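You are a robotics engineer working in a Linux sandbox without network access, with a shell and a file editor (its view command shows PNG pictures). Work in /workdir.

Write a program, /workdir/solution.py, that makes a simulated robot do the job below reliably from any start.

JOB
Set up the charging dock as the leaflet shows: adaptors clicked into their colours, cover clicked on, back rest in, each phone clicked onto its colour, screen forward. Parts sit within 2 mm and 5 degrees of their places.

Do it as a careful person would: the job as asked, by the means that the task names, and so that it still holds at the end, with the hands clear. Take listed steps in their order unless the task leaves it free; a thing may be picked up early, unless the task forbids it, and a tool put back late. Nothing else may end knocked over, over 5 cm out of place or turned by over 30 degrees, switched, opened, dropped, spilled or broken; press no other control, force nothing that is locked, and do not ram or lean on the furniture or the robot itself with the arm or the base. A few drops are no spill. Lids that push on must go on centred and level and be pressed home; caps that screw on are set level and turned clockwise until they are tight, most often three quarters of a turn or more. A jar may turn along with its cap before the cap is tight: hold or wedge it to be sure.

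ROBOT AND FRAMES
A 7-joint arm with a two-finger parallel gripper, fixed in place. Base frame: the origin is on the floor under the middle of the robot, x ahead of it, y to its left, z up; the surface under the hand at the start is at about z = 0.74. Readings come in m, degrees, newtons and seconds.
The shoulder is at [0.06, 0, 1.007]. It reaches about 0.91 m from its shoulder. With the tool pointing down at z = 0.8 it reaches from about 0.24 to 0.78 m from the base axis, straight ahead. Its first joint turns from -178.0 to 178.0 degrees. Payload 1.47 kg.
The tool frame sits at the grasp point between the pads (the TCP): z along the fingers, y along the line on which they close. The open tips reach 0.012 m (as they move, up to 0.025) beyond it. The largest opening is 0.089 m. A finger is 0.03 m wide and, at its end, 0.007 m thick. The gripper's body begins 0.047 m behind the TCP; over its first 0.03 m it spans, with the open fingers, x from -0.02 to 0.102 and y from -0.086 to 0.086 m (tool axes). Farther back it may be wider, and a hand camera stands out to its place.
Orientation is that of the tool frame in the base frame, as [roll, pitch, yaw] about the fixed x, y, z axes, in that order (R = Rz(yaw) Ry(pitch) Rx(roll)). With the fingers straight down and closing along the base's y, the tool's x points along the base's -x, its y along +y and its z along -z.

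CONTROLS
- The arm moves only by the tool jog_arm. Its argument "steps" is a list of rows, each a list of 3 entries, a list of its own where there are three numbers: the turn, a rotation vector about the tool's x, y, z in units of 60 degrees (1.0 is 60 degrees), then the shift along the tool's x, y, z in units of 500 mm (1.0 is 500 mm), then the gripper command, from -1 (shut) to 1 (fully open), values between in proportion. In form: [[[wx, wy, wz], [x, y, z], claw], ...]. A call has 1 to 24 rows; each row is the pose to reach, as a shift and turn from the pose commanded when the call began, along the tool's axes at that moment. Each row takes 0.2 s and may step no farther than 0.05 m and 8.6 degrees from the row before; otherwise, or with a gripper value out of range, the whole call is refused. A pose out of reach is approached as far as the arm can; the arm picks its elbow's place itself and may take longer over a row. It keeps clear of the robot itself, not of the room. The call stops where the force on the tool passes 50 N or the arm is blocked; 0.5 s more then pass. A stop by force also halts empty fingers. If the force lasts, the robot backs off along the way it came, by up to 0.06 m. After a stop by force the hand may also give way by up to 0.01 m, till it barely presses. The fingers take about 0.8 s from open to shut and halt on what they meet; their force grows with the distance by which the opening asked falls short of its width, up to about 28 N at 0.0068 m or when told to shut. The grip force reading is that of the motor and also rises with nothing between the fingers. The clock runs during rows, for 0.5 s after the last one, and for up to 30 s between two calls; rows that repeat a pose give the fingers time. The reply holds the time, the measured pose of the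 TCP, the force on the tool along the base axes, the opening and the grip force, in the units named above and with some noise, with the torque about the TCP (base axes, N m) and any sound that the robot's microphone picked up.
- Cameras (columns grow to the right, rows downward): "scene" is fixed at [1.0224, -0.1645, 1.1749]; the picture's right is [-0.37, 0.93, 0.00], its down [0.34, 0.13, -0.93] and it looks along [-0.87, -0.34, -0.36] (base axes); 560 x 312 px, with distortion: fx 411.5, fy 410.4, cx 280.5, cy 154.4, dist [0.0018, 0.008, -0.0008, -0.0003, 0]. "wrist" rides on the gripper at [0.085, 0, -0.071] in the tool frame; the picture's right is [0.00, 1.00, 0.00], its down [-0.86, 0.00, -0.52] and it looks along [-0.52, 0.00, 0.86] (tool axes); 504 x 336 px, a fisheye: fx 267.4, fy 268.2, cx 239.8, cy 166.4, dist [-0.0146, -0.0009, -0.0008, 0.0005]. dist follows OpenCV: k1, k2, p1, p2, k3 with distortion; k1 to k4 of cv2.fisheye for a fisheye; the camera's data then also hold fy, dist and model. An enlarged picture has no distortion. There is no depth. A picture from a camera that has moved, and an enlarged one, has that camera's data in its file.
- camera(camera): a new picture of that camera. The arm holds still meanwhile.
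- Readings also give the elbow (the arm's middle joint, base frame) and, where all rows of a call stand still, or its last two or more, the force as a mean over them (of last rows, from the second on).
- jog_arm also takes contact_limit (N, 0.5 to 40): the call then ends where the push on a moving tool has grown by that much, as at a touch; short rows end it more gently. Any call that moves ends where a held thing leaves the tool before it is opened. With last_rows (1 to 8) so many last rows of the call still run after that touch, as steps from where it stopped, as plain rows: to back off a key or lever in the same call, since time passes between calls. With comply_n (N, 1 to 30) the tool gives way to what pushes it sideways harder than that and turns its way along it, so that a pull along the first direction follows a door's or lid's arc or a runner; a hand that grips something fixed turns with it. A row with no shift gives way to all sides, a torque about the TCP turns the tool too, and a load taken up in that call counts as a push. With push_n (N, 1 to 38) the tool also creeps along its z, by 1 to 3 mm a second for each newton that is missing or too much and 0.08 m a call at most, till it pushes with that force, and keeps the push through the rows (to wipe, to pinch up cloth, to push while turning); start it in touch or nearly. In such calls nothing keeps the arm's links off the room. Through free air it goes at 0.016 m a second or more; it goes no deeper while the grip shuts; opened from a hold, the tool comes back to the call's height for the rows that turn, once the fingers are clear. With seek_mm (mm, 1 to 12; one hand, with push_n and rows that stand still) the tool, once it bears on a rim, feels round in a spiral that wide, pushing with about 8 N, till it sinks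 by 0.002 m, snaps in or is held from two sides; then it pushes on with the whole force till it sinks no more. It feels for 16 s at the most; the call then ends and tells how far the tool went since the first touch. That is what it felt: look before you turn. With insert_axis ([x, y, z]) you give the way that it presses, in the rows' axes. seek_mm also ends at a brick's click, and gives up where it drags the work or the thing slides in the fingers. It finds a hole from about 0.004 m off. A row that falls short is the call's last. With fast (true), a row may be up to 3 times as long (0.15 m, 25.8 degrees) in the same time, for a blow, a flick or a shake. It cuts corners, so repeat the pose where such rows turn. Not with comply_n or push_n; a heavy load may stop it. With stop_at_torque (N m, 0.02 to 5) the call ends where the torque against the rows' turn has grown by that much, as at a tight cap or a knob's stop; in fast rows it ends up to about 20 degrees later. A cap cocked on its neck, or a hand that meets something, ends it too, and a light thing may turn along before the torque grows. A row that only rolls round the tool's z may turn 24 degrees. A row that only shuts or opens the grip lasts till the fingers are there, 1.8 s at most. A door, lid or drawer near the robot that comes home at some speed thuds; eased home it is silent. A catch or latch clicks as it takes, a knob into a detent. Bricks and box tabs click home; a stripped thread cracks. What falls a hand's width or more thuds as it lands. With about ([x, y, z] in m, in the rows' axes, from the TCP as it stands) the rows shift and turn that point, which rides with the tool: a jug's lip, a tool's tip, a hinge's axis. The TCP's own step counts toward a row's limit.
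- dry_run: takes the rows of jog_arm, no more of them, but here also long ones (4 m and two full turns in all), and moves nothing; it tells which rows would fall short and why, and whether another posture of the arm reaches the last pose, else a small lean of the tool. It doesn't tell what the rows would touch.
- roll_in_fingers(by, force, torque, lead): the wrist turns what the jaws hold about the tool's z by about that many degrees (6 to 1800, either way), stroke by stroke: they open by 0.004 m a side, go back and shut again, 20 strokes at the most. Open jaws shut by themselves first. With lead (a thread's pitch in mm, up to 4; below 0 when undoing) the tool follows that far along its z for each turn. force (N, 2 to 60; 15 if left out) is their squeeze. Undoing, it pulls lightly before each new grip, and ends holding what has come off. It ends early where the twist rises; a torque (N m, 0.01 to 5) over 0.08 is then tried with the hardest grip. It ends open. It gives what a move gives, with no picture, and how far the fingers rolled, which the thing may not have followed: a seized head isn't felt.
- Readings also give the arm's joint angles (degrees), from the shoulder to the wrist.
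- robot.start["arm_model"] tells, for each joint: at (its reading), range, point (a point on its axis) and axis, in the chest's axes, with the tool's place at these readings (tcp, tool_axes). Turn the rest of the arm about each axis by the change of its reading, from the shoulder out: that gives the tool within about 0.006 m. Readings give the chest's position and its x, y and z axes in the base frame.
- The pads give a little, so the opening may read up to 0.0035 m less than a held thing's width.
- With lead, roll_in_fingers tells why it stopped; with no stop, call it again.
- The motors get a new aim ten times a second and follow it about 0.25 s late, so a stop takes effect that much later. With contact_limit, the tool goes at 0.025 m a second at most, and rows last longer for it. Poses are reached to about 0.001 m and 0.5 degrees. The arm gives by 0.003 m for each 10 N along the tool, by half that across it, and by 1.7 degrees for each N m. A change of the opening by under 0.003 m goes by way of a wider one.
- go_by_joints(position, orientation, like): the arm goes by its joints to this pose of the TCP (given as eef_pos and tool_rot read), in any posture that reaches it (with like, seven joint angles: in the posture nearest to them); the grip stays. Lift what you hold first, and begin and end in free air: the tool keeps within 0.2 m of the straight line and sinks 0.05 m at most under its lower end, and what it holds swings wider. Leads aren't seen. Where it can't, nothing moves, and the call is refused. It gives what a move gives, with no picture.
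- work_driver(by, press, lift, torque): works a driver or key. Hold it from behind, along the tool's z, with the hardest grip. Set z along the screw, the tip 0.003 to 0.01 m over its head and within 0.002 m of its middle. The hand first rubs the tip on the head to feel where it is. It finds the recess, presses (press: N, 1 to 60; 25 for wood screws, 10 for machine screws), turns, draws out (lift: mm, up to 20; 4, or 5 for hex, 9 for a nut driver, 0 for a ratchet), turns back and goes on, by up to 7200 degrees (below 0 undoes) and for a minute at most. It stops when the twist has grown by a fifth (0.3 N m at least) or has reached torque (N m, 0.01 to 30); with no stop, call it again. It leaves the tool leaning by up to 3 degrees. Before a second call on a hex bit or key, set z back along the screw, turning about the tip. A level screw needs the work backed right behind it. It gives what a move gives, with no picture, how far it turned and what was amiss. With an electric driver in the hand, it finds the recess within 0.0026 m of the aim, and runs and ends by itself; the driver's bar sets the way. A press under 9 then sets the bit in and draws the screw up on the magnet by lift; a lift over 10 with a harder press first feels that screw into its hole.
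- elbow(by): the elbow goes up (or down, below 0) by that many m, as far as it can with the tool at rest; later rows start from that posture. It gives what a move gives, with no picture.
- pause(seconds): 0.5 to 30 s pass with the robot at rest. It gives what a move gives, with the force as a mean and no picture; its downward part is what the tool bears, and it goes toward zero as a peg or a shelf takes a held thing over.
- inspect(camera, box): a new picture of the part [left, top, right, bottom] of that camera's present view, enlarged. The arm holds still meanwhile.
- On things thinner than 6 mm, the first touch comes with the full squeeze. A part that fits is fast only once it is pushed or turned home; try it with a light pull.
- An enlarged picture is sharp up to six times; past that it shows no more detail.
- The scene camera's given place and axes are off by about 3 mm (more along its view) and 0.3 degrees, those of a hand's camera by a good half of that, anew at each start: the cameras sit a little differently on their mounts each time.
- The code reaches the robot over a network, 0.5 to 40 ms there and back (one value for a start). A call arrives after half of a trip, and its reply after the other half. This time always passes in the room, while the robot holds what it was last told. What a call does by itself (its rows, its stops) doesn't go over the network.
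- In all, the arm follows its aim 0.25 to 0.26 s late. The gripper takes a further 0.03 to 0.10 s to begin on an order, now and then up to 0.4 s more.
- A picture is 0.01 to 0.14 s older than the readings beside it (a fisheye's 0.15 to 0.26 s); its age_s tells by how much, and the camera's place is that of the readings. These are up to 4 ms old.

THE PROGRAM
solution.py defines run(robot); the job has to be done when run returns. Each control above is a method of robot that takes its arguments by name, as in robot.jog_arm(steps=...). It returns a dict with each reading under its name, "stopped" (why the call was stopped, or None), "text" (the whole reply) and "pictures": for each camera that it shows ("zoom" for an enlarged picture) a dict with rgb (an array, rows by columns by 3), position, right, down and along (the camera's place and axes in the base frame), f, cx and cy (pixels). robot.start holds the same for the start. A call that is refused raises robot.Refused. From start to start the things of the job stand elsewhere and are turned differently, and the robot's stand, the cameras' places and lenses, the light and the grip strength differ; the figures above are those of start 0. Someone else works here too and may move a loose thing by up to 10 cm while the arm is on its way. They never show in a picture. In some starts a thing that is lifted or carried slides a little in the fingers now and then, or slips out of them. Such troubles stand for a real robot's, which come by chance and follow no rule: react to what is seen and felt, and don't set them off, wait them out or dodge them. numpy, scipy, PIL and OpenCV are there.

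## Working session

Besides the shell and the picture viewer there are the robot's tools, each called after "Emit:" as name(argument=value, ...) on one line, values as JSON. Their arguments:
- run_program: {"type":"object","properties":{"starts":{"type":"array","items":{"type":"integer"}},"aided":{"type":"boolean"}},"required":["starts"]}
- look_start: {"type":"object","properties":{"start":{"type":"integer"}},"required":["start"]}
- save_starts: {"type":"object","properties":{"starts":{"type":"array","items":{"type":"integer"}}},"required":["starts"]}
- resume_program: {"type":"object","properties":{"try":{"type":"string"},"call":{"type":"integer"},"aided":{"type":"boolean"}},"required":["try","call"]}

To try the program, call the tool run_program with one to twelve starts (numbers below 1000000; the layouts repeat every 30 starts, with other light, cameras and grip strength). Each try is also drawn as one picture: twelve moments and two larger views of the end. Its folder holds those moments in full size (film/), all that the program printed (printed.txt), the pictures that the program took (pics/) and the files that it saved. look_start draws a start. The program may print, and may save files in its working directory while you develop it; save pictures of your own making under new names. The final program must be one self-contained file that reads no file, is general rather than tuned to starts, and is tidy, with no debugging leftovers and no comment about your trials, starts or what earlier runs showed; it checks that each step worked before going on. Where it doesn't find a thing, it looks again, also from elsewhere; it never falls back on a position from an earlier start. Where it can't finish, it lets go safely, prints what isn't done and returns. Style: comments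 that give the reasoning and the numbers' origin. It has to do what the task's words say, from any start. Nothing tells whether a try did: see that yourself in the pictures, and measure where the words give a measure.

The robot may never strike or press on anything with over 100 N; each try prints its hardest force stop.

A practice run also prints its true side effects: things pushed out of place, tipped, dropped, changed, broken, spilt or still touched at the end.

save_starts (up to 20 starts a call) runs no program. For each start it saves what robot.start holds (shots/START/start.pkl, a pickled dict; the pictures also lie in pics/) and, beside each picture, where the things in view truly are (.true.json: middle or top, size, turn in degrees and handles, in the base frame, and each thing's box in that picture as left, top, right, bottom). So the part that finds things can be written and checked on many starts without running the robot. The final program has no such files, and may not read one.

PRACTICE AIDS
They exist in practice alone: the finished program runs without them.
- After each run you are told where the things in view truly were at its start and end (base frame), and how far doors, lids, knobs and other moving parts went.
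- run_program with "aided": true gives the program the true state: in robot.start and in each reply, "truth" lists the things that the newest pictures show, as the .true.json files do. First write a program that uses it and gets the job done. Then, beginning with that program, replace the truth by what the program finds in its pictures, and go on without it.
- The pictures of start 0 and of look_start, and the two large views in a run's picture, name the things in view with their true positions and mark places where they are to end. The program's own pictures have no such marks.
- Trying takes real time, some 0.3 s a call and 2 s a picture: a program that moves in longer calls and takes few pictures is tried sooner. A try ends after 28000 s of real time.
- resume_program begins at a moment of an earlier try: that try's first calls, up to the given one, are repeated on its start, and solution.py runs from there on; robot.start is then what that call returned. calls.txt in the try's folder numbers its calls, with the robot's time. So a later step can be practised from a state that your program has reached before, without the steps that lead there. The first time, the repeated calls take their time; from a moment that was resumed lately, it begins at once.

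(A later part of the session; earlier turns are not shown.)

```bash
cd /workdir; tail -c +28900 dev/p4.py
```

```text
   self.travel(raised(tool, self.sag + MARGIN))
        arm.glide(tool, 3, contact_limit=2)
        self.check_hold()
        arm.open_to(self.grip.width + 3)
        arm.glide(tool, 5, contact_limit=GUARD)
        arm.open_to(0)
        self.sag = rest.sag

    def push_home(self, unloaded, found=False):
        """Lowers the held part in small steps that give way to side forces; tells whether it went
        home. Unless the seat is known to be found, the whole push is used only well inside it."""
        arm, part = self.arm, self.held
        seat_z = (self.dock @ part.seat)[2, 3]
        for _ in range(25):
            self.check_hold()
            load, height = arm.force - unloaded, self.where(part)[2, 3] - seat_z
            home = arm.sound == "snap" if part.latches else height < part.entry / 2
            inside = found or height < part.entry - 2
            if home:
                enough = LIGHT_PUSH if part.latches else 3.0
            else:
                enough = part.push if inside else LIGHT_PUSH
            if load[2] > enough or height < -6:
                break
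            # The arm gives by 0.15 mm for each newton across it; the readings are good to 1 N.
            arm.nudge((*0.3 * (load[:2] - np.clip(load[:2], -1, 1)), -2.5))
        # The push is eased to 4 N, so that the hand does not spring down as it lets go. A pull,
        # though, would undo the click.
        arm.nudge((0, 0, 0.45 * (load[2] - 4)))
        return home

    def lift(self, part, fresh):
        """Lifts the held part clear and sees to it that it is held well. A phone that has slid
        so far that it is still in its stand, or so askew that it cannot be made out, is gripped
        afresh. So is a part that keeps missing its seat."""
        self.arm.glide(self.arm.tool_at(self.clear_above(self.arm.here())), 12)
        slid = self.measure_hold()
        height = self.where(part)[2, 3] - part.pose[2, 3]
        stayed = part in self.phones and fresh and (height < part.sunk - 1 or slid == np.inf)
        if part is self.back_rest:
            if slid > 6 or not fresh:
                self.level_rest()
        elif part.attempts % 4 == 0 or stayed and part.attempts < 4:
            self.set_down(part.pose, height)
            self.lose(part)
            raise Setback("it was not held well")

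    def insert(self, part):
        arm = self.arm
        self.travel(self.dock @ shift(*part.stage) @ part.seat @ inv(self.hold))
        self.measure_hold()
        if not self.measure_dock():
            self.find_dock()
            raise Setback("the dock was not where it had been")

        # A later attempt lines up higher, in case the part hangs lower than it was seen to.
        height = part.entry + (3 if part.attempts == 1 else 3 + SLIDE)
        goal = self.dock @ part.seat @ inv(self.hold)
        foot = placed(self.hold, (0, 0, -part.half[2] - part.below))
        # A phone comes from the front, so as not to brush the back rest.
        forward = -self.dock[:3, 1] * (part in self.phones)
        if not arm.creep(shift(*0.3 * forward) @ raised(goal, height), 4 * forward + (0, 0, 10), foot):
            raise Setback("it met something over its seat")
        arm.nudge((0, 0, 0))
        unloaded, arm.sound = arm.force, None
        arm.glide(raised(arm.tool, -height - 1), 2, contact_limit=3)
        if self.push_home(unloaded):
            return
        # Missing the seat once may be chance; if it happens again, the hand feels for it.
        if part.attempts > 1:
            arm.jog([arm.tool] * 2, push_n=LIGHT_PUSH + 1, seek_mm=3, insert_axis=(-arm.tool[2, :3]).tolist())
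            arm.glide(shift(*placed(arm.tool, foot) - placed(goal, foot)) @ goal, 2)
            if self.push_home(unloaded, found=True):
                return
        raise Setback("it did not go home")

    def let_go(self):
        arm, part = self.arm, self.held
        part.pose, self.held = self.where(part), None
        arm.open_to(self.grip.opening)
        arm.glide(backed(arm.tool, self.grip.hover))

    def set_down(self, pose, height):
        """Brings the held part to that height over a pose, unless it hangs right over it already,
        lowers it till it stands, and lets go."""
        tool = pose @ inv(self.hold)
        if norm((self.where(self.held) - pose)[:2, 3]) > 8:
            self.travel(raised(tool, height))
        self.arm.glide(raised(tool, -3), 2, contact_limit=2)
        self.check_hold()
        self.let_go()

    def fetch(self, part):
        if part.pose is None and part.last is not None:
            # The mishap may have moved the dock. If the part hides it, it is taken to have stayed.
            with contextlib.suppress(Setback):
                self.find_dock()
            self.check_phones()
            self.locate(part)
        self.survey([part])
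        if part.pose is None:
            raise Setback("it is not to be seen")
        grip = self.plan_grip(part, part.pose) or self.plan_detour(part)
        if grip is None:
            self.shove(part)
            raise Setback("there was no free grip")
        self.grasp(part, grip)

    def shove(self, part):
        """Pushes a part that offers no grip toward more room, with the shut fingers. They leave
        upward, so that a leaning part falls where it is."""
        arm, (start, push, guard) = self.arm, self.plan_shove(part)
        arm.open_to(0)
        self.travel(raised(start, 30))
        self.lose(part)
        arm.creep(start, (0, 0, 10), (0, 0, tip_reach(0)))
        arm.follow([arm.tool] * 4 + [shift(*share * push) @ arm.tool for share in np.linspace(0, 1, 16)], **guard)
        arm.glide(shift(*-0.1 * push) @ raised(arm.tool, 15), 5)

    def install(self, part):
        self.arm.rest()
        fresh = not self.holding()
        if fresh:
            self.fetch(part)
        if self.grip.goal is not None:
            self.set_down(self.grip.goal, 20)
            self.lose(part)
            raise Setback("it first had to be set right")
        part.attempts += 1
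        self.lift(part, fresh)
        self.insert(part)
        part.fitted, part.grip = True, self.grip
        self.let_go()

    def unlatched(self):
        """A pop tells that a latch has let go, but not which."""
        return self.arm.latched < sum(part.fitted and part.latches for part in self.parts)

    def check_phones(self):
        """After a pop, the fitted phones are looked at from the front. One that has been knocked
        out of its seat is a loose part again."""
        phones = [part for part in self.phones if part.fitted]
        if not phones or not self.unlatched():
            return
        self.aim(placed(self.dock, (0, -130, 40)), 280, 180, 31)
        self.arm.open_to(0)
        self.measure_dock()
        seen = {part: self.measure(part, self.where(part), (3, 1.5, 0.7)) for part in phones}
        for part, pose in seen.items():
            if pose is None or norm(offset(self.where(part), pose)[:3]) > 3:
                self.lose(part)
                part.fitted = False
                self.locate(part)

    def mend(self, kind):
        """After a pop, the parts of this kind are pushed home again, the last one first, until
        one snaps. If none does, they all were home."""
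        self.check_phones()
        for part in reversed(self.parts):
            if self.unlatched() and part.fitted and part.latches and part.kind == kind:
                self.grasp(part, part.grip)
                self.arm.nudge((0, 0, 0))
                self.arm.sound = None
                self.push_home(self.arm.force)
                self.let_go()
                if self.arm.sound == "pop":
                    raise Setback("a latch has let go")
        self.arm.latched = sum(part.fitted and part.latches for part in self.parts)

    def lean_of_rest(self):
        """How far the back rest's top stands behind its place. Seen from just behind its plane,
        its white rear edge shows against the dark cover."""
        rest = self.back_rest
        rear = Mark((0, 0, rest.half[2]), rest.half[:2], 5, "white", "+y")
        self.aim(placed(self.dock @ rest.seat, (0, 4, rest.half[2])), 220, 180, 25)
        self.arm.open_to(FULL_OPENING)
        if not self.measure_dock():
            self.find_dock()
            raise Setback("the dock was not where it had been")
        seat = self.dock @ rest.seat
        view = self.arm.look(placed(seat, rear.points))
        pixels = find_edges(view, [rear], seat @ shift(y=2), 3.2, self.bodies(rest))[1]
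        pixels = pixels[np.isfinite(pixels[:, 0])]
        if len(pixels) < 15:
            raise Setback("it is not to be seen")
        # In shade its front edge may be taken for the rear one, so the rearmost points count.
        edge = placed(inv(seat), view.on_level(pixels, seat[2, 3] + rest.half[2]))
        return np.quantile(edge[:, 1], 0.75) - rest.half[1]

    def set_rest_upright(self):
        """The back rest is loose in its slot. Brushed by a phone, it tips back by 3 degrees and
        stays so, with its middle 2 mm off. The shut fingers then bring its top forward from
        behind, and leave at 3 mm a second, so that it does not rock back."""
        arm, rest = self.arm, self.back_rest
        if self.lean_of_rest() < 2.1:
            return
        arm.open_to(0)
        # The finger's edge comes between two phones, 6 mm under the top. The hand leans back as
        # far as the arm's length allows, which keeps its knuckles off the phones.
        edge, back = (-FINGER_HALF_WIDTH, 0, tip_reach(0)), self.dock[:3, 1]
        tools = [self.dock @ rest.seat @ shift(x, rest.half[1], rest.half[2] - 6) @ turn(z=90) @ DOWN
                 @ turn(y=-lean) @ inv(shift(*edge)) for lean in (10, 6, 2) for x in (-39, 39)]
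        tool = next((tool for tool in tools if self.route(shift(*12 * back) @ tool)), tools[-1])
        self.travel(shift(*12 * back) @ tool)
        arm.creep(shift(*0.9 * back) @ tool, 8 * back, edge)
        arm.glide(shift(*12 * back) @ tool, 0.6)
        raise Setback("it leant back")

    def persist(self, name, step, *arguments):
        """Repeats a step until it works."""
        for attempt in range(TRIES):
            try:
                return step(*arguments)
            except Setback as setback:
                print(f"{name}, attempt {attempt + 1}: {setback}")
        raise Setback(f"{name}: no success in {TRIES} attempts")

    def work(self):
        self.persist("dock", self.calibrate)
        self.persist("survey", self.survey, self.parts)
        # A phone that is knocked out of its seat comes up once more.
        for _ in range(TRIES):
            part = next((part for part in self.parts if not part.fitted), None)
            if part is None:
                return
            self.persist(part.name, self.install, part)
            self.persist(part.name, self.mend, part.kind)
            if all(part.fitted for part in self.parts):
                self.persist(self.back_rest.name, self.set_rest_upright)
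                self.persist("phones", self.mend, "phone")
        raise Setback("the phones do not stay in their seats")

    def withdraw(self):
        """Sets down what the hand holds, where it came from or else straight below, and lifts
        the hand clear."""
        arm = self.arm
        if self.holding() and not self.held.fitted:
            try:
                self.set_down(self.held.pose, self.held.lift)
            except Setback:
                arm.glide(raised(arm.tool, TABLE_Z - arm.tool[2, 3]), 3, contact_limit=2)
        if self.holding():
            self.let_go()
        if self.dock is not None:
            arm.glide(arm.tool_at(self.clear_above(arm.here())))


def run(robot):
    job = Job(Arm(robot))
    try:
        job.work()
    except Exception as trouble:   # whatever it was, the hand must still let go safely
        print(f"Gave up. {trouble}")
        print("Not fitted:", ", ".join(part.name for part in job.parts if not part.fitted) or "nothing")
    try:
        job.withdraw()
    except Setback as setback:
        print(f"The hand could not withdraw: {setback}")
```

```bash
cd /workdir; cat dev/p2.py; cat dev/script_326.py; cat dev/hooks.py; cat dev/build.sh
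```

```text
# ---------------------------------------------------------------------------- the kit
# Sizes are those of the kit itself, measured in calibrated close-ups to about 0.1 mm.

TABLE_Z = 740.0                    # given; it only guides the first search
BOARD_THICKNESS = 8.0
BOARD = ((-317, -142, -40), (317, 124, -24))           # two of its corners, from the dock
DOCK_HALF = (125.0, 45.0)
DOCK_HEIGHT = 24.0
SOCKETS = {"red": -78.0, "green": 0.0, "blue": 78.0}
LABEL_Y = -33.3
DOCK_LABELS = [Mark((x, LABEL_Y, 0), (25, 7.25), 3.5, colour) for colour, x in SOCKETS.items()]
DOCK_PATCHES = [Mark((x, 0, 0), (14, 9.95), 3.5, colour) for colour, x in SOCKETS.items()]
LEAFLET = shift(0, 150, -DOCK_HEIGHT) @ turn(x=-30)    # it leans back no nearer than this plane
SLIDE = 12.0                       # how far a carried part may slide down in the fingers unnoticed

# The cover's yellow stripe, its slot and its three windows.
STRIPE_Y, STRIPE_HALF = -16.3, 112.7
WINDOWS = [Mark((x, 2.2, 7), (9.4, 4.45), 1.0, None, "+x -x -y", within=3) for x in (0, -78, 78)]
STRIPE = Mark((0, STRIPE_Y, 7), (STRIPE_HALF, 1.0), 0.5, "yellow")
COVER_SHAPES = [STRIPE,
                Mark((0, 10.4, 7), (110.3, 2.3), 0.8, "dark", "+y", within=1.5),
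                Mark((0, 10.4, 7), (110.3, 2.3), 0.8, "dark", "+x -x", within=3),
                *WINDOWS]


@dataclass(eq=False)
class Part:
    """One loose part of the kit. Heights on it count from the middle of its body."""

    kind: str
    colour: str
    half: tuple                    # half sizes of its body
    shapes: list                   # the edges by which it is measured
    seat: np.ndarray               # its pose on the dock
    entry: float                   # how deep it sinks into the seat
    push: float                    # about twice the push that takes it home
    stage: tuple                   # where it waits, from the seat, for the last look at the dock
    tips: float                    # the height of the finger tips on it
    lift: float                    # how far it must be free to rise, off its holder and its seat
    stored: float                  # its height over the dock's top while it is unused
    holder: tuple = None           # two corners of the rack or stand that it waits in
    sunk: float = 0.0              # how much of its body that holder hides
    below: float = 0.0             # how far a plug stands out under its body
    above: float = 0.0             # and over it
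    telltales: tuple = ()          # further edges, which tell which way round it lies
    grips: tuple = (0,)            # where along it the fingers may take it
    play: tuple = (5, 5, 0.3, 0.3, 0.3, 5)     # how uncertain its pose is; most stand level
    sag: float = SLIDE             # the room that is left under it on the way
    latches: bool = True
    attempts: int = 0              # how often it has set out for its seat
    fitted: bool = False
    grip: object = None            # the grip by which it was fitted
    pose: np.ndarray = None        # where it was last seen; None while it is missing
    last: np.ndarray = None        # the point where it went missing
    home: np.ndarray = None        # where it was first seen, in its holder

    def __post_init__(self):
        self.name, self.half = f"{self.colour} {self.kind}", np.array(self.half, float)

    def bounds(self, pose, sag=0.0):
        return box(pose, -self.half - [0, 0, self.below + sag], self.half + [0, 0, self.above])

    def corners(self, pose):
        at, half = self.bounds(pose)
        return placed(at, half * list(itertools.product((-1, 1), repeat=3)))


def adaptor(colour):
    return Part("adaptor", colour, (9, 4, 7), [Solid((0, 0, 0), (9, 4, 7), 2, 2.0, 0.7, colour)],
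                shift(SOCKETS[colour], 0, 7), entry=12, push=22, stage=(0, 0, 36), tips=-5, lift=55,
                stored=-3, holder=((-18, -32, -21), (18, 32, -7)), below=12, above=6,
                telltales=(Solid((0, 0, -13), (6, 2.2, 6), 2, 0.8, 0.5, None),))


def cover():
    # It waits behind its seat, where it does not hide the dock's labels. It may lie aslant on
    # the board's edge, and so near other things that its middle cannot be gripped.
    return Part("cover", "dark", (120, 20, 7), COVER_SHAPES, shift(0, -2.2, 7), entry=14, push=18,
                stage=(0, 26, 36), tips=-3.5, lift=65, stored=-19, play=(5, 5, 4, 3, 3, 3),
                grips=(0, *range(-90, 91, 15)),
                telltales=(Solid((0, 0, 0), (120, 20, 7), 2, 1.0, 0.6, "dark"),))


def back_rest():
    # It is taken off its middle, so that the camera sees one end of it in the hand. Once it has
    # toppled it offers no grip, so it is held as deep as its holder allows and carried low.
    return Part("back rest", "white", (110, 2, 36), [Solid((0, 0, 0), (110, 2, 36), 1, 0.3, 0.2, "white")],
                shift(0, 8.2, 38), entry=12, push=10, stage=(0, 0, 30), tips=-17, lift=65, stored=12,
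                holder=((-75, -12, -36), (75, 12, -20)), sunk=16, grips=(-32,), sag=0, latches=False)


def phone(colour):
    # It waits in front of its seat, as it ends less than 1 mm from the back rest.
    half = (29.6, 5.3, 61)
    sticker = Mark((0, 30.3, half[1]), (15.5, 6.8), 0.5, "white", face=turn(x=90))
    lens = Mark((16.8, -50, half[1]), (3.4, 3.4), 2.4, "dark", face=turn(x=-90))
    return Part("phone", colour, half, [Solid((0, 0, 0), half, 1, 6.5, 0.9, colour)],
                shift(SOCKETS[colour], 0, 75), entry=6, push=16, stage=(0, -12, 22), tips=19, lift=100,
                stored=40, holder=((-37, -12, -64), (37, 12, -42)), sunk=19, telltales=(sticker, lens))


# ---------------------------------------------------------------------------- first guesses

def dock_guess(view, z):
    """The dock's rough pose from its row of coloured labels on white, or None."""
    spots = {colour: [view.on_level(middle(b), z)[0] for b in blobs(view, colour, 0.35)]
             for colour in SOCKETS}
    painted = np.array([(x, LABEL_Y + y, 0) for x in (-20, -7, 7, 20) for y in (-4.5, 4.5)])
    blank = np.array([(x, y, 0) for x in (-114, -39, 39, 114) for y in (-37, -30, 30)])
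    best, best_score = None, 0.35
    for first, second in itertools.combinations(SOCKETS, 2):
        apart = SOCKETS[second] - SOCKETS[first]
        for p, q in itertools.product(spots[first], spots[second]):
            if abs(norm(q - p) / apart - 1) > 0.12:
                continue
            pose = (shift(*(p + q) / 2) @ turn(z=heading(q - p))
                    @ shift(-(SOCKETS[first] + SOCKETS[second]) / 2, -LABEL_Y))
            score = 0.0
            for colour, x in SOCKETS.items():
                inside, outside = placed(pose, painted + [x, 0, 0]), placed(pose, blank)
                paint = [np.clip(strength(view.sample(view.project(points)), colour), 0, 1)
                         * view.sees(points) for points in (inside, outside)]
                score += paint[0].mean() / 3 - paint[1].mean()
            if score > best_score:
                best, best_score = pose, score
    return best


def cover_guesses(view, z):
    """Rough poses of the cover from its yellow stripe, a thin bright line with the dark body
    on one side; the one with the most of the stripe in sight first."""
    smooth = cv2.GaussianBlur(view.rgb, (0, 0), 0.6)
    yellow = smooth[..., 1] - smooth[..., 2]
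    size = 2 * int(2.5 * view.focal[0] / (view.pose[2, 3] - z) + 1.5) + 1
    ridge = cv2.morphologyEx(yellow, cv2.MORPH_TOPHAT, np.ones((size, size), np.uint8))
    mask = (ridge > 0.13 * np.median(smooth[..., 1])) & (strength(smooth, "yellow") > 0.35)
    if not mask.any():
        return []
    labels = cv2.connectedComponents(mask.astype(np.uint8))[1][mask]
    points = view.on_level(np.argwhere(mask)[:, ::-1].astype(float), z)
    guesses = []
    for k in np.nonzero(np.bincount(labels) >= 20)[0]:
        # A finger may cut the stripe in two, so all that lies on a piece's line is joined to it.
        on_line = labels == k
        for _ in range(2):
            centre = points[on_line].mean(axis=0)
            along = np.linalg.svd(points[on_line] - centre, full_matrices=False)[2][0]
            line = shift(*centre) @ turn(z=heading(along))
            x, y, _ = placed(inv(line), points).T
            on_line = (labels == k) | (np.abs(y) < 2.5) & (np.abs(x) < 2 * STRIPE_HALF)
        x, y = x[on_line], y[on_line]
        if not 60 < np.ptp(x) < 260 or y.std() > 2.5 or any(
                norm(offset(pose, line)[1:3] - [STRIPE_Y, 7]) < 3 for _, pose in guesses):
            continue
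        behind = np.array([(t, y - STRIPE_Y, 0) for t in np.quantile(x, np.linspace(0.1, 0.9, 9))
                           for y in (-9, -5, 9.5, 11.5, 16)])
        light = [view.sample(view.project(placed(line, behind * [1, side, 1]))).max(axis=1).mean()
                 for side in (1, -1)]
        if min(light) > 0.9 * max(light):
            continue
        # Of a stripe that is not seen whole, either end may be a true one.
        middles = [x.min() + STRIPE_HALF, x.max() - STRIPE_HALF]
        for at in [np.mean(middles)] if np.ptp(x) > 2 * STRIPE_HALF - 16 else middles:
            guesses.append((np.ptp(x), line @ shift(at) @ turn(z=180 * np.argmin(light))
                            @ shift(0, -STRIPE_Y, -7)))
    return [pose for _, pose in sorted(guesses, key=lambda guess: -guess[0])]


def regions(view, colour, known=()):
    """The outlines of all that has a part's plain colour. White has no hue, so it is tried at
    three levels of brightness."""
    if colour != "white":
        return blobs(view, colour, 0.33, 15, known)
    dim, bright = np.percentile(strength(view.rgb, "white"), [40, 97])
    return [outline for share in (0.35, 0.55, 0.75)
            for outline in blobs(view, "white", dim + share * (bright - dim), 100, known)]


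def match(sightings, points, starts, free, tries):
    """Shifts and turns a body, given by its points, along the free axes until it fills the
    outlines of the sightings, which are pairs of a view and an outline. The best few starts are
    tried. Gives the mean miss, as a share of the body's size, and the pose."""
    angles = np.linspace(0, 2 * np.pi, 24, endpoint=False)
    directions = np.array([np.cos(angles), np.sin(angles)])
    size = norm(np.ptp(points, axis=0)) / 2

    def errors(pose):
        return np.concatenate([
            ((view.project(placed(pose, points)) @ directions).max(axis=0) - (outline @ directions).max(axis=0) - 0.3)
            / (size * view.per_mm(pose) + 6) for view, outline in sightings])

    results = [(np.inf, starts[0])]
    for start in sorted(starts, key=lambda pose: norm(errors(pose)))[:tries]:
        if np.abs(errors(start)).mean() < 0.3:
            result = least_squares(lambda x: errors(moved(start, x @ np.eye(6)[free])), np.zeros(len(free)),
                                   loss="soft_l1", f_scale=0.03, max_nfev=25)
            results.append((np.abs(result.fun).mean(), moved(start, result.x @ np.eye(6)[free])))
    return min(results, key=lambda result: result[0])


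def solid_guesses(view, part, z):
    """Rough poses of an upright, plain-coloured part with its middle at the height z, the
    likeliest first."""
    points = part.shapes[0].points.copy()
    points[:, 2] = np.maximum(points[:, 2], part.sunk - part.half[2])
    guesses = []
    for outline in regions(view, part.colour):
        centre = shift(*view.on_level(middle(outline), z)[0])
        starts = [centre @ turn(z=yaw) for yaw in range(0, 180, 12)]
        guesses.append(match([(view, outline)], points, starts, free=[0, 1, 5], tries=1))
    return [pose for error, pose in sorted(guesses, key=lambda guess: guess[0]) if error < 0.1]


def crossing(sightings, z):
    """The point nearest to the rays through the outlines' middles; with one ray, at the level z."""
    left, right = 0.001 * np.diag([0, 0, 1.0]), np.array([0, 0, 0.001 * z])
    for view, outline in sightings:
        eye = view.pose[:3, 3]
        ray = view.on_level(middle(outline), z)[0] - eye
        across = np.eye(3) - np.outer(ray, ray) / (ray @ ray)
        left, right = left + across, right + across @ eye
    return np.linalg.solve(left, right)


def attitude(part, sightings, centre, blockers):
    """The pose of a part that lies anyhow, or None. Its outlines leave open which way round a
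    plain body lies, and how the cover is turned about its stripe; the finer edges decide."""
    views = [view for view, _ in sightings]
    if part.kind == "cover":
        starts = [shift(*centre) @ turn(z=yaw) @ shift(*-STRIPE.centre) for yaw in range(0, 180, 10)]
        rough = match(sightings, STRIPE.points, starts, free=[0, 1, 2, 4, 5], tries=1)[1]
        ways = [shift(*STRIPE.centre) @ turn(z=end) @ turn(x=roll) @ shift(*-STRIPE.centre)
                for end in (0, 180) for roll in range(-90, 91, 15)]
    else:
        starts = [shift(*centre) @ turn(*by) for by in Rotation.random(400, 0).as_rotvec(degrees=True)]
        rough = match(sightings, part.shapes[0].points, starts, free=[0, 1, 2, 3, 4, 5], tries=8)[1]
        ways = [turn(*by) for by in 180 * np.eye(4, 3)]

    def support(pose):
        found = [find_edges(view, [*part.shapes, *part.telltales], pose, 1, blockers) for view in views]
        return sum(np.sum(np.abs(misses(view, pose, edges)) < 0.6 * view.per_mm(pose))
                   for view, edges in zip(views, found))

    pose, share = max((fit(views, part.shapes, rough @ way, [4, 4, 4, 8, 8, 8], (3, 1.5, 0.7), blockers)
                       for way in ways), key=lambda result: support(result[0]))
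    # A part that lies flat to within the error of all this does lie flat.
    up = pose[2, :3]
    if norm(up - np.round(up)) * norm(part.half) < 1.5 and np.abs(up).max() > 0.9:
        pose = pose @ turn(*np.degrees(np.cross(np.round(up), up)))
    return pose if share > 0.45 else None
_STATE=b'x'
def _resume(robot):
    robot.start.update(robot.pause(seconds=0.5)); robot.start['chest position']=[0,0,1.007]
    robot.start['pictures']=robot.camera(camera='wrist')['pictures']
    j=Job(Arm(robot)); j.adaptors[0].fitted=j.adaptors[1].fitted=True; j.arm.latched=2; j.arm.open_to(89)
    j.arm.glide(raised(j.arm.tool,20))
    j.persist('dock',j.calibrate); j.survey(j.parts[3:])
    for p,y in zip(j.adaptors,(50,-70,-10)): p.home=j.board@shift(-215,y,-3)
    j.adaptors[2].last=np.array([515,189,790.]); return j
def _SCRIPT(j):
    p=j.adaptors[2]
    _wrap(Job,'set_down',lambda s,*a:_peek(p))
    for k in range(5):
        try: j.install(p); break
        except Setback as e: print('attempt',k+1,e)


# ============================ development hooks (not in the final file)
import pickle, time, traceback, sys, base64, copy
np.set_printoptions(precision=1, suppress=True, linewidth=170, legacy='1.25')
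_T={}; _LOG=[]; _J=[None]; _N=[0]; _t0=time.time(); _LOOKS=[]; _SNAP={}; _LOC=[]; _STATE=None; _SCRIPT=None; _FAKE={}; _POPS=0
def _tt(name):
    for n,t in _T.items():
        if all(w in n for w in name.replace('dark cover','cover').split()) and not (name=='dock' and ('cover' in n or 'leaf' in n)): return t
def _tp(name):
    t=_tt(name)
    if t is None: return None,None
    P=shift(*np.multiply(t['centre'],1000.))@turn(z=t['yaw'])
    if 'adaptor' in name and t['tilt']<10: P=P@shift(z=3)
    if name=='dock': P=P@shift(z=12)
    return P,t['tilt']
def _vs(name,pose):
    P,tl=_tp(name)
    if P is None or pose is None: return ''
    if tl>10:
        c=placed(pose,(0,0,-3 if 'adaptor' in name else 0))
        return f'TRUE-ERR {(_J[0].board[:3,:3].T@(c-P[:3,3])).round(1).tolist()} tilt {tl} vs {tilt(pose):.0f}'
    return f'TRUE-ERR {offset(P,pose).round(1).tolist()} tilt {tl}'
def _loc(pose):
    b=_J[0].board
    return None if pose is None or b is None else offset(b,pose).round(1).tolist()
def _snap():
    j=_J[0]
    if j is None: return
    a=j.arm
    return dict(latched=a.latched,mount=a.mount,claw=a.claw,lens={k:v for k,v in a.lens.items() if k!='rgb'},dock=j.dock,board=j.board,calibrated=j.calibrated,hold=j.hold,
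        held=j.held and j.held.name,grip=j.grip and dict(j.grip.__dict__),
        parts={p.name:dict(fitted=p.fitted,pose=p.pose,home=p.home,last=p.last,attempts=p.attempts,grip=p.grip and dict(p.grip.__dict__)) for p in j.parts})
class _Robot:
    def __init__(s,r): s.r=r; s.start=dict(r.start); s.Refused=r.Refused; s.truth(r.start)
    def truth(s,rep):
        for t in rep.get('truth') or []: _T[t['name']]=t
    def __getattr__(s,n):
        f=getattr(s.r,n)
        def g(**k):
            _SNAP[_N[0]]=_snap()
            try: rep=f(**k)
            except s.Refused as e: _N[0]+=1; print(f'    [{_N[0]}] REFUSED',n,str(e)[:100]); raise
            _N[0]+=1; s.truth(rep)
            if k.get('camera')=='scene': _LOOKS.append(dict(n=_N[0],view={'fisheye':False},board=None,truth={}))
            ex=[l for l in rep['text'].split('\n') if l.startswith(('heard','stopped')) or 'out of reach' in l or 'seek' in l or 'left' in l]
            if n=='go_by_joints': print(f'    [{_N[0]}] untwist',_Robot.last['joint angles'] if hasattr(_Robot,'last') else '','->',rep['joint angles'])
            if ex: print(f'    [{_N[0]}]',*[e[:110] for e in ex])
            if 'elbow' in rep: _Robot.last=rep
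            if 'left the tool' in rep['text'] and _J[0].held:
                j=_J[0]; p=j.held; print('SLIP',p.name,'from',_loc(p.pose)[:2],'hand at',_loc(toolof(rep)@j.hold)[:3],'call',_N[0]); _peek(p)
            return rep
        return g
def _peek(p):
    if _T:
        _J[0].arm.call('camera',camera='scene'); print('   now at',_loc(_tp(p.name)[0]),_tp(p.name)[1])
_fit=fit
def fit(views,shapes,guess,spread,reaches,blockers=()):
    pose,share=_fit(views,shapes,guess,spread,reaches,blockers)
    name=next((p.name for p in _J[0].parts if p.shapes is shapes or p.shapes[0] is shapes[0]),'dock'); v=views[-1]
    who=sys._getframe(1).f_code.co_name
    if who=='<genexpr>': _LOC[-1]['fits'].append((pose,share)); return pose,share
    if who not in ('measure_hold','<listcomp>','fits'): print(f'  [{_N[0]}] {who} {name} share {share:.2f} d',offset(guess,pose).round(1).tolist(),_vs(name,pose))
    meta={k:x for k,x in v.__dict__.items() if k!='rgb'}
    _LOG.append(dict(n=_N[0],who=who,name=name,view=meta,guess=guess,pose=pose,share=share,spread=spread,reaches=reaches,blockers=list(blockers),true=_tp(name),nshapes=len(shapes)))
    return pose,share
_attitude=attitude
def attitude(part,sightings,centre,blockers):
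    t0=time.process_time()
    _LOC.append(dict(n=_N[0],name=part.name,ns=[v.n for v,_ in sightings],outlines=[o for _,o in sightings],centre=centre,blockers=blockers,fits=[],true=_tt(part.name)))
    pose=_LOC[-1]['pose']=_attitude(part,sightings,centre,blockers)
    print(f'[{_N[0]}] LOCATED {part.name} views',_LOC[-1]['ns'],_loc(pose),'shares',sorted((round(float(f[1]),2) for f in _LOC[-1]['fits']),reverse=True)[:4],_vs(part.name,pose),f'{time.process_time()-t0:.0f}s')
    return pose
def _wrap(cls,n,after=None,before=None):
    f=getattr(cls,n)
    def g(s,*a,**k):
        if before: before(s,*a,**k)
        r=f(s,*a,**k)
        if after: after(s,r,*a,**k)
        return r
    setattr(cls,n,g)
_wrap(Job,'__init__',lambda s,r,*a:_J.__setitem__(0,s))
def _lk(s,v,*a): v.n=_N[0]; _V[0]=v; _LOOKS.append(dict(n=_N[0],view={k:x for k,x in v.__dict__.items() if k!='rgb'},board=_J[0].board,truth=dict(_T)))
_V=[None]; _wrap(Arm,'look',_lk)
_wrap(Job,'calibrate',lambda s,r:print(f'[{_N[0]}] calibrated',offset(inv(toolof0(s))@View(s.arm.lens).given,s.arm.mount).round(2).tolist(),_vs('dock',s.dock)))
def toolof0(s): return toolof(s.arm.robot.start)
def toolof(st):
    T=shift(*np.multiply(st['eef_pos'],1000)); T[:3,:3]=Rotation.from_euler('xyz',st['tool_rot'],degrees=True).as_matrix(); return T
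def _gr(s,p,g):
    t=s.where(p)@g.tool
    print(f'[{_N[0]}] PICK {p.name}',_loc(s.where(p)),'tips',placed(g.tool,(0,0,tip_reach(g.width))).round(0).tolist(),'w',g.width,g.opening,'polar',s.arm.polar(t).round(0).tolist(),*(('goal',_loc(g.goal),s.arm.polar(g.goal@g.tool).round(0).tolist()) if g.goal is not None else ()))
_wrap(Job,'grasp',before=_gr)
_wrap(Job,'level_rest',lambda s,r:print(f'[{_N[0]}] LEVELLED',s.arm.opening) or _peek(s.held) or print('   believed',_loc(s.where(s.held))))
_wrap(Job,'lift',before=lambda s,p,f:print(f'[{_N[0]}] PLACE {p.name} w {s.arm.opening:.1f}'))
_wrap(Job,'set_down',before=lambda s,*a:print(f'[{_N[0]}] SETDOWN w {s.arm.opening:.1f}'))
def _ends(s,r,*a,**k):
    L=_Robot.last; p=s.arm.here()
    if abs(p[3]-s.arm.joints[6])>40 or abs(s.arm.joints[2])>30: print(f'    [{_N[0]}] posture',L['joint angles'],L['elbow'],p.round(0).tolist())
_wrap(Job,'travel',_ends)
def _nud(s,r,by):
    j=_J[0]
    if j.held: print(f'    [{_N[0]}] nudge',np.round(by,1).tolist(),'off',offset(j.dock@j.held.seat,j.where(j.held)).round(1).tolist(),'F',(j.dock[:3,:3].T@s.force).round(1).tolist())
_wrap(Arm,'nudge',_nud)
_wrap(Arm,'creep',lambda s,r,g,st,p:print(f'    [{_N[0]}] creep',r,(_J[0].dock[:3,:3].T@(placed(s.tool,p)-placed(g,p))).round(1).tolist(),offset(g,s.tool)[3:].round(1).tolist()))
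_H=[None]
def _mh(s,r):
    p=s.held; es=[e for e in _LOG if e['n']==_N[0]]; old=s.arm.tool@_H[0]; b=max(es,key=lambda e:e['share'])
    print(f'  [{_N[0]}] hold {p.name} {r:.2f} of {len(es)}',[int(100*e['share']) for e in es[:14]],'best',offset(old,b['pose']).round(1).tolist(),'used',offset(_H[0],s.hold).round(1).tolist(),_vs(p.name,s.where(p)))
    if norm(offset(_H[0],s.hold))>0.1: print('slide',p.name,offset(_H[0],s.hold).round(1).tolist(),_vs(p.name,s.where(p)))
_wrap(Job,'measure_hold',_mh,lambda s:_H.__setitem__(0,s.hold))
_wrap(Job,'lean_of_rest',lambda s,r:print(f'[{_N[0]}] lean {r:.1f}',_vs('back rest',s.dock@s.back_rest.seat)) or print(f'lean {r:.1f}'))
def _fs(s,r,ps):
    if ps:
        v=_V[0]
        print(f'[{_N[0]}] screens',[(round(float(np.median(strength(v.sample(v.project(placed(p.pose,[(x,-5.3,z) for x in (-16,0,16) for z in (0,12,24,36)]))),p.colour))),2),round(_loc(p.pose)[5])) for p in ps])
_wrap(Job,'find_screens',_fs)
_follow=Arm.follow
def _fake_follow(s,tools,**o):
    """_FAKE[name] = mm carried across before the fingers let it fall."""
    j=_J[0]; p=j.held
    if p and p.name in _FAKE and not o:
        far=[k for k,t in enumerate(tools) if norm((t@j.hold-p.pose)[:2,3])>_FAKE[p.name]]
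        if far:
            k=max(far[0]-1,0); del _FAKE[p.name]
            if k>1: _follow(s,tools[:k-1])
            rest=list(tools[max(k-1,0):k+3]); steps=np.round([offset(s.tool,t) for t in rest],4)
            s.note(s.call('jog_arm',steps=[[(d[3:]/60).tolist(),(d[:3]/500).tolist(),2*(j.grip.width+6)/89-1 if i else -1] for i,d in enumerate(steps)]))
            print('FAKE',p.name,'hand at',_loc(s.tool@j.hold)[:3],'call',_N[0]); s.jog([raised(s.tool,15)]); s.open_to(0); _peek(p); s.stopped=True
            return False
    return _follow(s,tools,**o)
Arm.follow=_fake_follow
def _resume(robot):
    S=pickle.loads(base64.b64decode(_STATE)); _N[0]=S['n']
    robot.start.update(robot.pause(seconds=0.5)); robot.start['chest position']=[0,0,1.007]
    robot.start['pictures']={'wrist':dict(S['lens'],rgb=np.zeros((336,504,3)))}
    j=Job(Arm(robot)); j.arm.mount,j.arm.claw=S['mount'],S['claw']
    j.dock,j.board,j.calibrated,j.hold=S['dock'],S['board'],S['calibrated'],S['hold']; j.grip=S['grip'] and Grip(**S['grip'])
    for p in j.parts:
        p.__dict__.update(S['parts'][p.name]); p.grip=p.grip and Grip(**p.grip)
        if p.name==S['held']: j.held=p
    j.arm.latched=S.get('latched',sum(p.fitted and p.latches for p in j.parts))
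    return j
def _rest_of_job(j):
    j.arm.latched-=_POPS; j.calibrate=lambda:None; sv=j.survey; j.survey=lambda w:None if len(w)>1 else sv(w)
    j.work(); j.withdraw()
_run=run
def run(robot):
    out=sys.stdout; sys.stdout=open('log.txt','w',buffering=1); robot=_Robot(robot)
    try:
        if _STATE: (_SCRIPT or _rest_of_job)(_resume(robot))
        elif _SCRIPT:
            j=Job(Arm(robot)); j.persist('dock',j.calibrate); j.persist('survey',j.survey,j.parts); _SCRIPT(j)
        else: _run(robot)
    except Exception: traceback.print_exc(file=sys.stdout)
    finally:
        _SNAP[_N[0]]=_snap()
        pickle.dump(dict(fits=_LOG,looks=_LOOKS,snap=_SNAP,loc=_LOC),open('log.pkl','wb')); print('calls',_N[0],'real',round(time.time()-_t0))
        sys.stdout.close(); sys.stdout=out; print(*[l for l in open('log.txt') if l[0] not in ' [' or 'now at' in l][-12:],sep='')
#!/bin/sh
# build.sh [dev [script.py|-] [RUNsSTART:call]]
cd /workdir/dev; cat p1.py p2.py p3.py p4.py > ../solution.py
[ "$1" = dev ] && cat hooks.py >> ../solution.py
[ -n "$2" -a "$2" != - ] && cat $2 >> ../solution.py
[ -n "$3" ] && python3 - "$3" >> ../solution.py <<'P'
import sys,base64
exec(open('/workdir/dev/off.py').read())
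r,n=sys.argv[1].split(':'); S=dict(log(r)['snap'][int(n)],n=int(n)); print('_STATE=%r'%base64.b64encode(pickle.dumps(S)))
P
python3 -c "exec(open('/workdir/solution.py').read())" && wc -l ../solution.py
```

```bash
cd /workdir; ls runs | tail -15; ls runs/074*; cut -c1-230 runs/074*/log.txt | tail -75; cat dev/t17.py dev/t18.py; cat dev/off.py
```

```text
071_start231
072_start58
073_start302
073_start307
073_start312
073_start317
073_start322
073_start323
073_start324
073_start325
073_start326
073_start327
073_start328
073_start329
074_start326
calls.txt
film
film.png
log.pkl
log.txt
pics
printed.txt
solution.py
  [10] measure_dock dock share 1.00 d [0.1, 0.5, 2.3, 0.0, -0.0, 0.2] TRUE-ERR [0.8, 0.7, 2.3, 0.0, -0.0, 0.0] tilt 0
    [16] untwist [43.8, 39.8, -24.5, 71.7, 16.2, 71.9, 19.5] -> [31.9, 37.6, -6.1, 72.2, 3.8, 70.5, 25.9]
    [20] untwist [48.8, 32.0, -23.7, 82.3, 3.6, 72.7, 116.6] -> [36.9, 30.3, -7.6, 82.3, -5.0, 72.8, 121.8]
[22] calibrated [-0.97, -0.43, 2.14, 0.17, 0.12, 0.03] TRUE-ERR [-0.2, -0.2, -0.3, 0.0, -0.0, 0.0] tilt 0
  [27] measure dark cover share 1.00 d [-2.4, 1.1, -2.1, -1.4, -0.3, -0.1] TRUE-ERR [1.6, -2.3, 3.6, -1.4, -0.3, -0.6] tilt 0
  [28] measure white back rest share 0.88 d [1.4, 0.7, 0.1, 0.1, -0.2, -0.5] TRUE-ERR [0.3, 0.6, -0.2, 0.1, -0.2, -0.0] tilt 0
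  [29] measure blue phone share 0.00 d [1.2, -0.7, 0.0, 0.1, 0.0, -0.8] TRUE-ERR [-0.0, 1.5, -0.2, 0.1, 0.0, 2.9] tilt 0
  [30] measure green phone share 1.00 d [0.9, -0.1, 0.0, 0.0, -0.0, 0.8] TRUE-ERR [2.7, -0.4, -0.3, 0.0, -0.0, 0.0] tilt 0
  [35] measure blue phone share 0.75 d [0.7, -0.3, -0.0, 0.5, -0.0, 0.9] TRUE-ERR [-0.2, 0.3, -0.3, 0.5, -0.0, 0.7] tilt 0
  [36] measure red phone share 0.98 d [0.7, -1.1, 0.1, -0.1, -0.1, -0.6] TRUE-ERR [-0.2, 0.1, -0.2, -0.1, -0.1, 0.1] tilt 0
    [38] untwist [52.8, -38.9, -56.2, 137.7, -0.3, 64.4, -87.1] -> [35.8, -27.7, -43.0, 137.4, 13.8, 65.9, -99.6]
    [39] untwist [35.8, -27.7, -43.0, 137.4, 13.8, 65.9, -99.6] -> [13.9, -21.5, -24.4, 136.8, 23.9, 69.2, -108.4]
    [40] untwist [13.9, -21.5, -24.4, 136.8, 23.9, 69.2, -108.4] -> [-10.6, -19.4, -2.6, 136.3, 31.3, 72.9, -115.0]
[42] screens [(-0.11, 1), (-0.21, 0), (-0.02, 0)]
  [46] measure_dock dock share 1.00 d [1.3, 0.6, -0.0, 0.0, -0.0, 0.2] TRUE-ERR [0.0, 0.2, -0.3, 0.0, -0.0, 0.1] tilt 0
    [53] untwist [7.9, -3.6, 23.5, 135.5, -8.8, 41.3, -125.3] -> [24.4, -3.3, 7.0, 135.4, -10.4, 41.6, -124.3]
[70] LOCATED blue adaptor views [51, 57, 63, 70] None shares [0.02, 0.02, 0.02, 0.02]  1s
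[70] LOCATED blue adaptor views [51, 57, 63] None shares [0.08, 0.08, 0.08, 0.08]  1s
[70] LOCATED blue adaptor views [51, 57, 70] [104.3, -82.8, -15.0, 126.8, -1.1, 126.8] shares [0.78, 0.78, 0.78, 0.78] TRUE-ERR [0.2, 0.1, -0.2] tilt 90 vs 90 1s
[70] PICK blue adaptor [104.3, -82.8, -15.0, 126.8, -1.1, 126.8] tips [-3.0, 7.0, -3.0] w 32.0 39.0 polar [484.0, 24.0, 777.0, -155.0, 0.0, -15.0] goal [110.0, -85.0, -15.0, 6.1, -89.9, 6.1] [504.0, 22.0, 777.0, 14.0, 0.0, -15.0]
    [75] untwist [33.5, 3.3, -20.8, 124.9, 13.4, 67.7, 31.1] -> [18.5, 3.1, -5.6, 125.0, 12.5, 67.5, 31.7]
    [87] creep True [-0.1, 0.0, -0.1] [-0.1, 0.1, -0.1]
[88] SETDOWN w 32.3
    [89] stopped in row 21: the force on the tool changed by as much as was asked; the commanded pose now lies on the r
   now at [112.2, -79.9, -14.7, -0.0, 0.0, -41.0] 90
attempt 1 it first had to be set right
  [98] measure_dock dock share 1.00 d [0.7, 0.8, 0.0, -0.0, -0.0, 0.2] TRUE-ERR [0.1, 0.4, -0.2, -0.0, -0.0, 0.1] tilt 0
[121] LOCATED blue adaptor views [104, 109, 115, 121] [113.9, -81.9, -14.6, 30.4, 86.2, -30.4] shares [0.89, 0.89, 0.89, 0.89] TRUE-ERR [-0.6, -0.1, 0.2] tilt 90 vs 90 1s
[121] PICK blue adaptor [113.9, -81.9, -14.6, 30.4, 86.2, -30.4] tips [-2.0, 7.0, -3.0] w 32.0 48.0 polar [493.0, 23.0, 781.0, -118.0, -0.0, -30.0] goal [110.0, -85.0, -15.0, 123.3, 8.3, -123.3] [496.0, 22.0, 780.0, 15.0, 0.0, -30
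    [125] untwist [35.6, 2.8, -26.7, 124.5, 18.4, 71.1, 35.7] -> [19.5, 2.6, -10.4, 124.5, 17.7, 70.9, 36.5]
    [128] posture [26.4, 14.6, 4.4, 129.4, -53.7, 37.1, -66.4] [0.1705, 0.0562, 1.2745] [493.0, 23.0, 817.0, -118.0, -0.0, -30.0]
    [136] creep True [-0.2, 0.2, -0.2] [0.0, -0.0, -0.3]
[137] SETDOWN w 32.2
    [138] stopped in row 5: the force on the tool changed by as much as was asked; the commanded pose now lies on the ro
   now at [111.2, -79.9, -14.7, -0.0, 0.0, -48.0] 90
attempt 2 it first had to be set right
  [147] measure_dock dock share 1.00 d [0.8, 1.0, -0.0, 0.0, -0.0, 0.2] TRUE-ERR [-0.1, 0.0, -0.3, 0.0, -0.0, 0.1] tilt 0
    [155] untwist [10.0, -4.6, 20.5, 136.1, -8.4, 41.8, -125.6] -> [22.5, -4.2, 8.1, 136.1, -9.8, 42.0, -124.6]
[171] LOCATED blue adaptor views [153, 159, 165, 171] [113.4, -82.2, -15.0, 35.6, 84.8, -35.6] shares [0.87, 0.87, 0.87, 0.87] TRUE-ERR [0.2, -0.2, -0.2] tilt 90 vs 90 1s
[171] PICK blue adaptor [113.4, -82.2, -15.0, 35.6, 84.8, -35.6] tips [3.0, -7.0, -3.0] w 32.0 48.0 polar [490.0, 24.0, 777.0, -111.0, -0.0, -15.0] goal [110.0, -85.0, -15.0, 123.3, 8.3, -123.3] [504.0, 22.0, 777.0, 14.0, 0.0, -15
    [175] untwist [31.2, -1.3, -20.2, 130.6, 15.7, 63.0, 42.8] -> [31.2, -1.2, -20.1, 130.6, 15.8, 63.0, 42.7]
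    [187] creep True [0.3, -0.4, -0.4] [-0.0, 0.1, -0.2]
[188] SETDOWN w 32.5
    [189] stopped in row 22: the force on the tool changed by as much as was asked; the commanded pose now lies on the r
   now at [119.2, -81.9, -14.7, -0.0, 0.0, -88.0] 90
attempt 3 it first had to be set right
  [198] measure_dock dock share 1.00 d [1.0, 0.5, 0.0, -0.0, -0.0, 0.1] TRUE-ERR [0.1, 0.2, -0.2, -0.0, -0.0, 0.1] tilt 0
[221] LOCATED blue adaptor views [204, 209, 215, 221] [118.7, -85.1, -14.5, 71.3, -67.9, 71.3] shares [0.87, 0.87, 0.87, 0.87] TRUE-ERR [-0.6, -0.2, 0.3] tilt 90 vs 90 2s
[221] PICK blue adaptor [118.7, -85.1, -14.5, 71.3, -67.9, 71.3] tips [1.0, -8.0, -3.0] w 32.0 39.0 polar [492.0, 22.0, 779.0, -71.0, 0.0, -30.0] goal [110.0, -85.0, -15.0, 6.1, -89.9, 6.1] [495.0, 22.0, 779.0, 15.0, 0.0, -30.0]
    [225] untwist [41.9, 11.4, -31.2, 115.1, 16.3, 79.8, 17.4] -> [16.9, 9.8, -4.6, 115.2, 11.9, 78.9, 21.3]
    [235] creep True [0.3, -0.2, 0.2] [-0.0, -0.4, -0.1]
[236] SETDOWN w 32.6
    [240] stopped in row 12: the force on the tool changed by as much as was asked; the commanded pose now lies on the r
   now at [113.2, -84.9, -14.7, -0.0, -0.0, -171.0] 90
attempt 4 it first had to be set right
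  [250] measure_dock dock share 1.00 d [1.0, 0.8, 0.0, 0.0, -0.0, 0.1] TRUE-ERR [-0.1, 0.1, -0.3, 0.0, -0.0, 0.1] tilt 0
    [257] untwist [8.2, -4.4, 23.0, 136.0, -8.6, 41.8, -125.3] -> [24.3, -4.1, 6.9, 136.0, -10.3, 42.0, -124.0]
[273] LOCATED blue adaptor views [255, 261, 267, 273] [110.6, -85.6, -14.5, 122.9, 9.1, -122.9] shares [0.81, 0.81, 0.81, 0.81] TRUE-ERR [0.4, -0.3, 0.2] tilt 90 vs 90 1s
[273] PICK blue adaptor [110.6, -85.6, -14.5, 122.9, 9.1, -122.9] tips [-4.0, 0.0, -7.0] w 8.0 24.0 polar [494.0, 24.0, 776.0, 106.0, -0.0, 52.0] goal [110.0, -85.0, -5.0, -0.0, 0.0, 22.7] [492.0, 25.0, 780.0, -88.0, 0.0, -38.0]
    [284] creep True [0.2, 0.0, 0.3] [-0.1, -0.0, 0.1]
[285] SETDOWN w 7.8
    [286] stopped in row 6: the force on the tool changed by as much as was asked; the commanded pose now lies on the ro
   now at [111.2, -86.9, -14.7, -0.0, -0.0, -177.0] 90
attempt 5 it first had to be set right
calls 289 real 621
exec(open('/workdir/dev/off.py').read())
import re
r='061s56'; n=int(re.search(r'\[(\d+)\] PICK blue adaptor',open(rdir(r)+'/log.txt').read())[1]); j=job(r,n); p=j.adaptors[2]
for yaw in range(0,360,20):
  for s in (90,-90):
    if s<0 and yaw%60: continue
    p.pose=shift(515,189,757)@turn(z=yaw)@turn(y=s); t0=time.process_time()
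    g=j.plan_grip(p,p.pose) or j.plan_detour(p)
    if g is None: print(yaw,s,None); continue
    tips=placed(g.tool,(0,0,tip_reach(g.width)))
    print(yaw,s,'w',g.width,g.opening,'tips',tips.round(1),'axis',g.tool[:3,2].round(2),'pick',j.arm.polar(p.pose@g.tool).round(0),'goal',offset(j.board,g.goal)[:3].round(0),'up',g.goal[2,:3].round(1),j.arm.polar(g.goal@g.tool).round(0))
exec(open('/workdir/dev/off.py').read())
import re
from multiprocessing import Pool
r='061s56'; n=int(re.search(r'\[(\d+)\] PICK blue adaptor',open(rdir(r)+'/log.txt').read())[1])
def one(k):
    rng=np.random.default_rng(k); j=job(r,n); p=j.adaptors[2]; p.pose=shift(515,189,757)@turn(z=30*k)@turn(y=90); out=[]
    for step in range(6):
        g=j.plan_grip(p,p.pose)
        if g: out.append('FIT'); break
        g=j.plan_detour(p)
        if g is None: out.append(None); break
        out.append((*offset(j.board,g.goal)[:2].round(0).tolist(),round(heading(g.goal[:,2])) if tilt(g.goal)>45 else 'UP',g.width))
        p.pose=shift(*g.goal[:3,3]+[*rng.normal(0,.8,2),rng.normal(0,.4)])@turn(z=rng.normal(0,1.5))@shift(*-g.goal[:3,3])@g.goal
    return out
if __name__=='__main__':
    for k,o in enumerate(Pool(int(sys.argv[1])).map(one,range(12))): print(30*k,o)
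import sys,pickle,glob,json,time; sys.path.insert(0,'/workdir/dev')
exec(''.join(open(f'/workdir/dev/p{i}.py').read() for i in (1,2,3,4)))
from mont import mont
np.set_printoptions(precision=2,suppress=True,linewidth=170,legacy='1.25')
def toolof(p,rot):
    T=shift(*np.multiply(p,1000)); T[:3,:3]=Rotation.from_euler('xyz',rot,degrees=True).as_matrix(); return T
def overlay(v,shapes,pose,reach=0.5,blockers=(),k=1,tag=''):
    im=cv2.resize(v.rgb[...,::-1].astype(np.uint8),None,fx=k,fy=k,interpolation=cv2.INTER_CUBIC)
    e=find_edges(v,shapes,pose,reach,blockers)
    if len(e[0]):
      for u,m in zip(v.project(placed(pose,e[0])),misses(v,pose,e)):
        u=(u+.5)*k-.5; cv2.circle(im,(int(u[0]*16),int(u[1]*16)),14,(255,255,0) if abs(m)<1.2 else (255,0,255),-1,cv2.LINE_AA,4)
    cv2.putText(im,tag,(5,18),0,0.6,(0,255,255),2)
    return im
def rdir(r):
    r=str(r).split('s'); return glob.glob(f'/workdir/runs/{int(r[0]):03d}_start'+(r[1] if r[1:] else '*'))[0]
import functools
@functools.cache
def log(r): return pickle.load(open(rdir(r)+'/log.pkl','rb'))
def picfile(r,n):
    fs=sorted((x for x in glob.glob(rdir(r)+'/pics/*.png') if '/000_' not in x),key=lambda x:int(x.split('/')[-1].split('_')[0]))
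    ns=[l['n'] for l in log(r)['looks']]; return fs[len(fs)-len(ns):][ns.index(int(n))]
def view(r,e):
    f=picfile(r,e['n'])
    v=View.__new__(View); v.__dict__.update(e['view']); v.rgb=cv2.imread(f)[...,::-1].astype(np.float32); return v
PARTS={p.name:p for p in [*map(adaptor,SOCKETS),cover(),back_rest(),*map(phone,SOCKETS)]}
def shapes_of(e): return PARTS[e['name']].shapes if e['name']!='dock' else (DOCK_LABELS+DOCK_PATCHES[6-e['nshapes']:])
def tpose(T,name):
    for n,t in T.items():
        if all(w in n for w in name.split()) and not (name=='dock' and ('cover' in n or 'leaf' in n)):
            P=shift(*np.multiply(t['centre'],1000.))@turn(z=t['yaw'])
            return P@shift(z=3 if 'adaptor' in n else 12 if name=='dock' else 0)
class Fake(Arm):
    def __init__(s,st):
        s.note(st); s.shoulder=np.multiply(st['chest position'],1000)+[60,0,0]; s.lens=st['pictures']['wrist']; s.mount=inv(s.tool)@View(s.lens).given; s.legs=0
    def follow(s,tools,**o):
        for t in tools:
            st=offset(s.tool,t); assert norm(st[:3])<50 and norm(st[3:])<8.6,st
            s.tool=t; s.joints[6]=s.polar(t,s.joints[6])[3]
        s.legs+=1; s.near=min(getattr(s,'near',999),s.polar(s.tool)[0]); return True
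    def untwist(s): pass
    def open_to(s,o): s.opening=o
def job(r,n):
    import copy
    S=copy.deepcopy(log(r)['snap'][n]); j=Job(Fake(pickle.load(open(f'/workdir/shots/{int(r.split("s")[1])%30}/start.pkl','rb')))); j.arm.mount=S['mount']
    j.dock,j.board,j.calibrated,j.hold=S['dock'],S['board'],S['calibrated'],S['hold']; j.grip=S['grip'] and Grip(**S['grip'])
    for p in j.parts:
        p.__dict__.update(S['parts'][p.name]); p.grip=p.grip and Grip(**p.grip)
        if p.name==S['held']: j.held=p
    return j
def views_of(r,ns):
    L={l['n']:l for l in log(r)['looks']}; return [view(r,L[n]) for n in ns]
```

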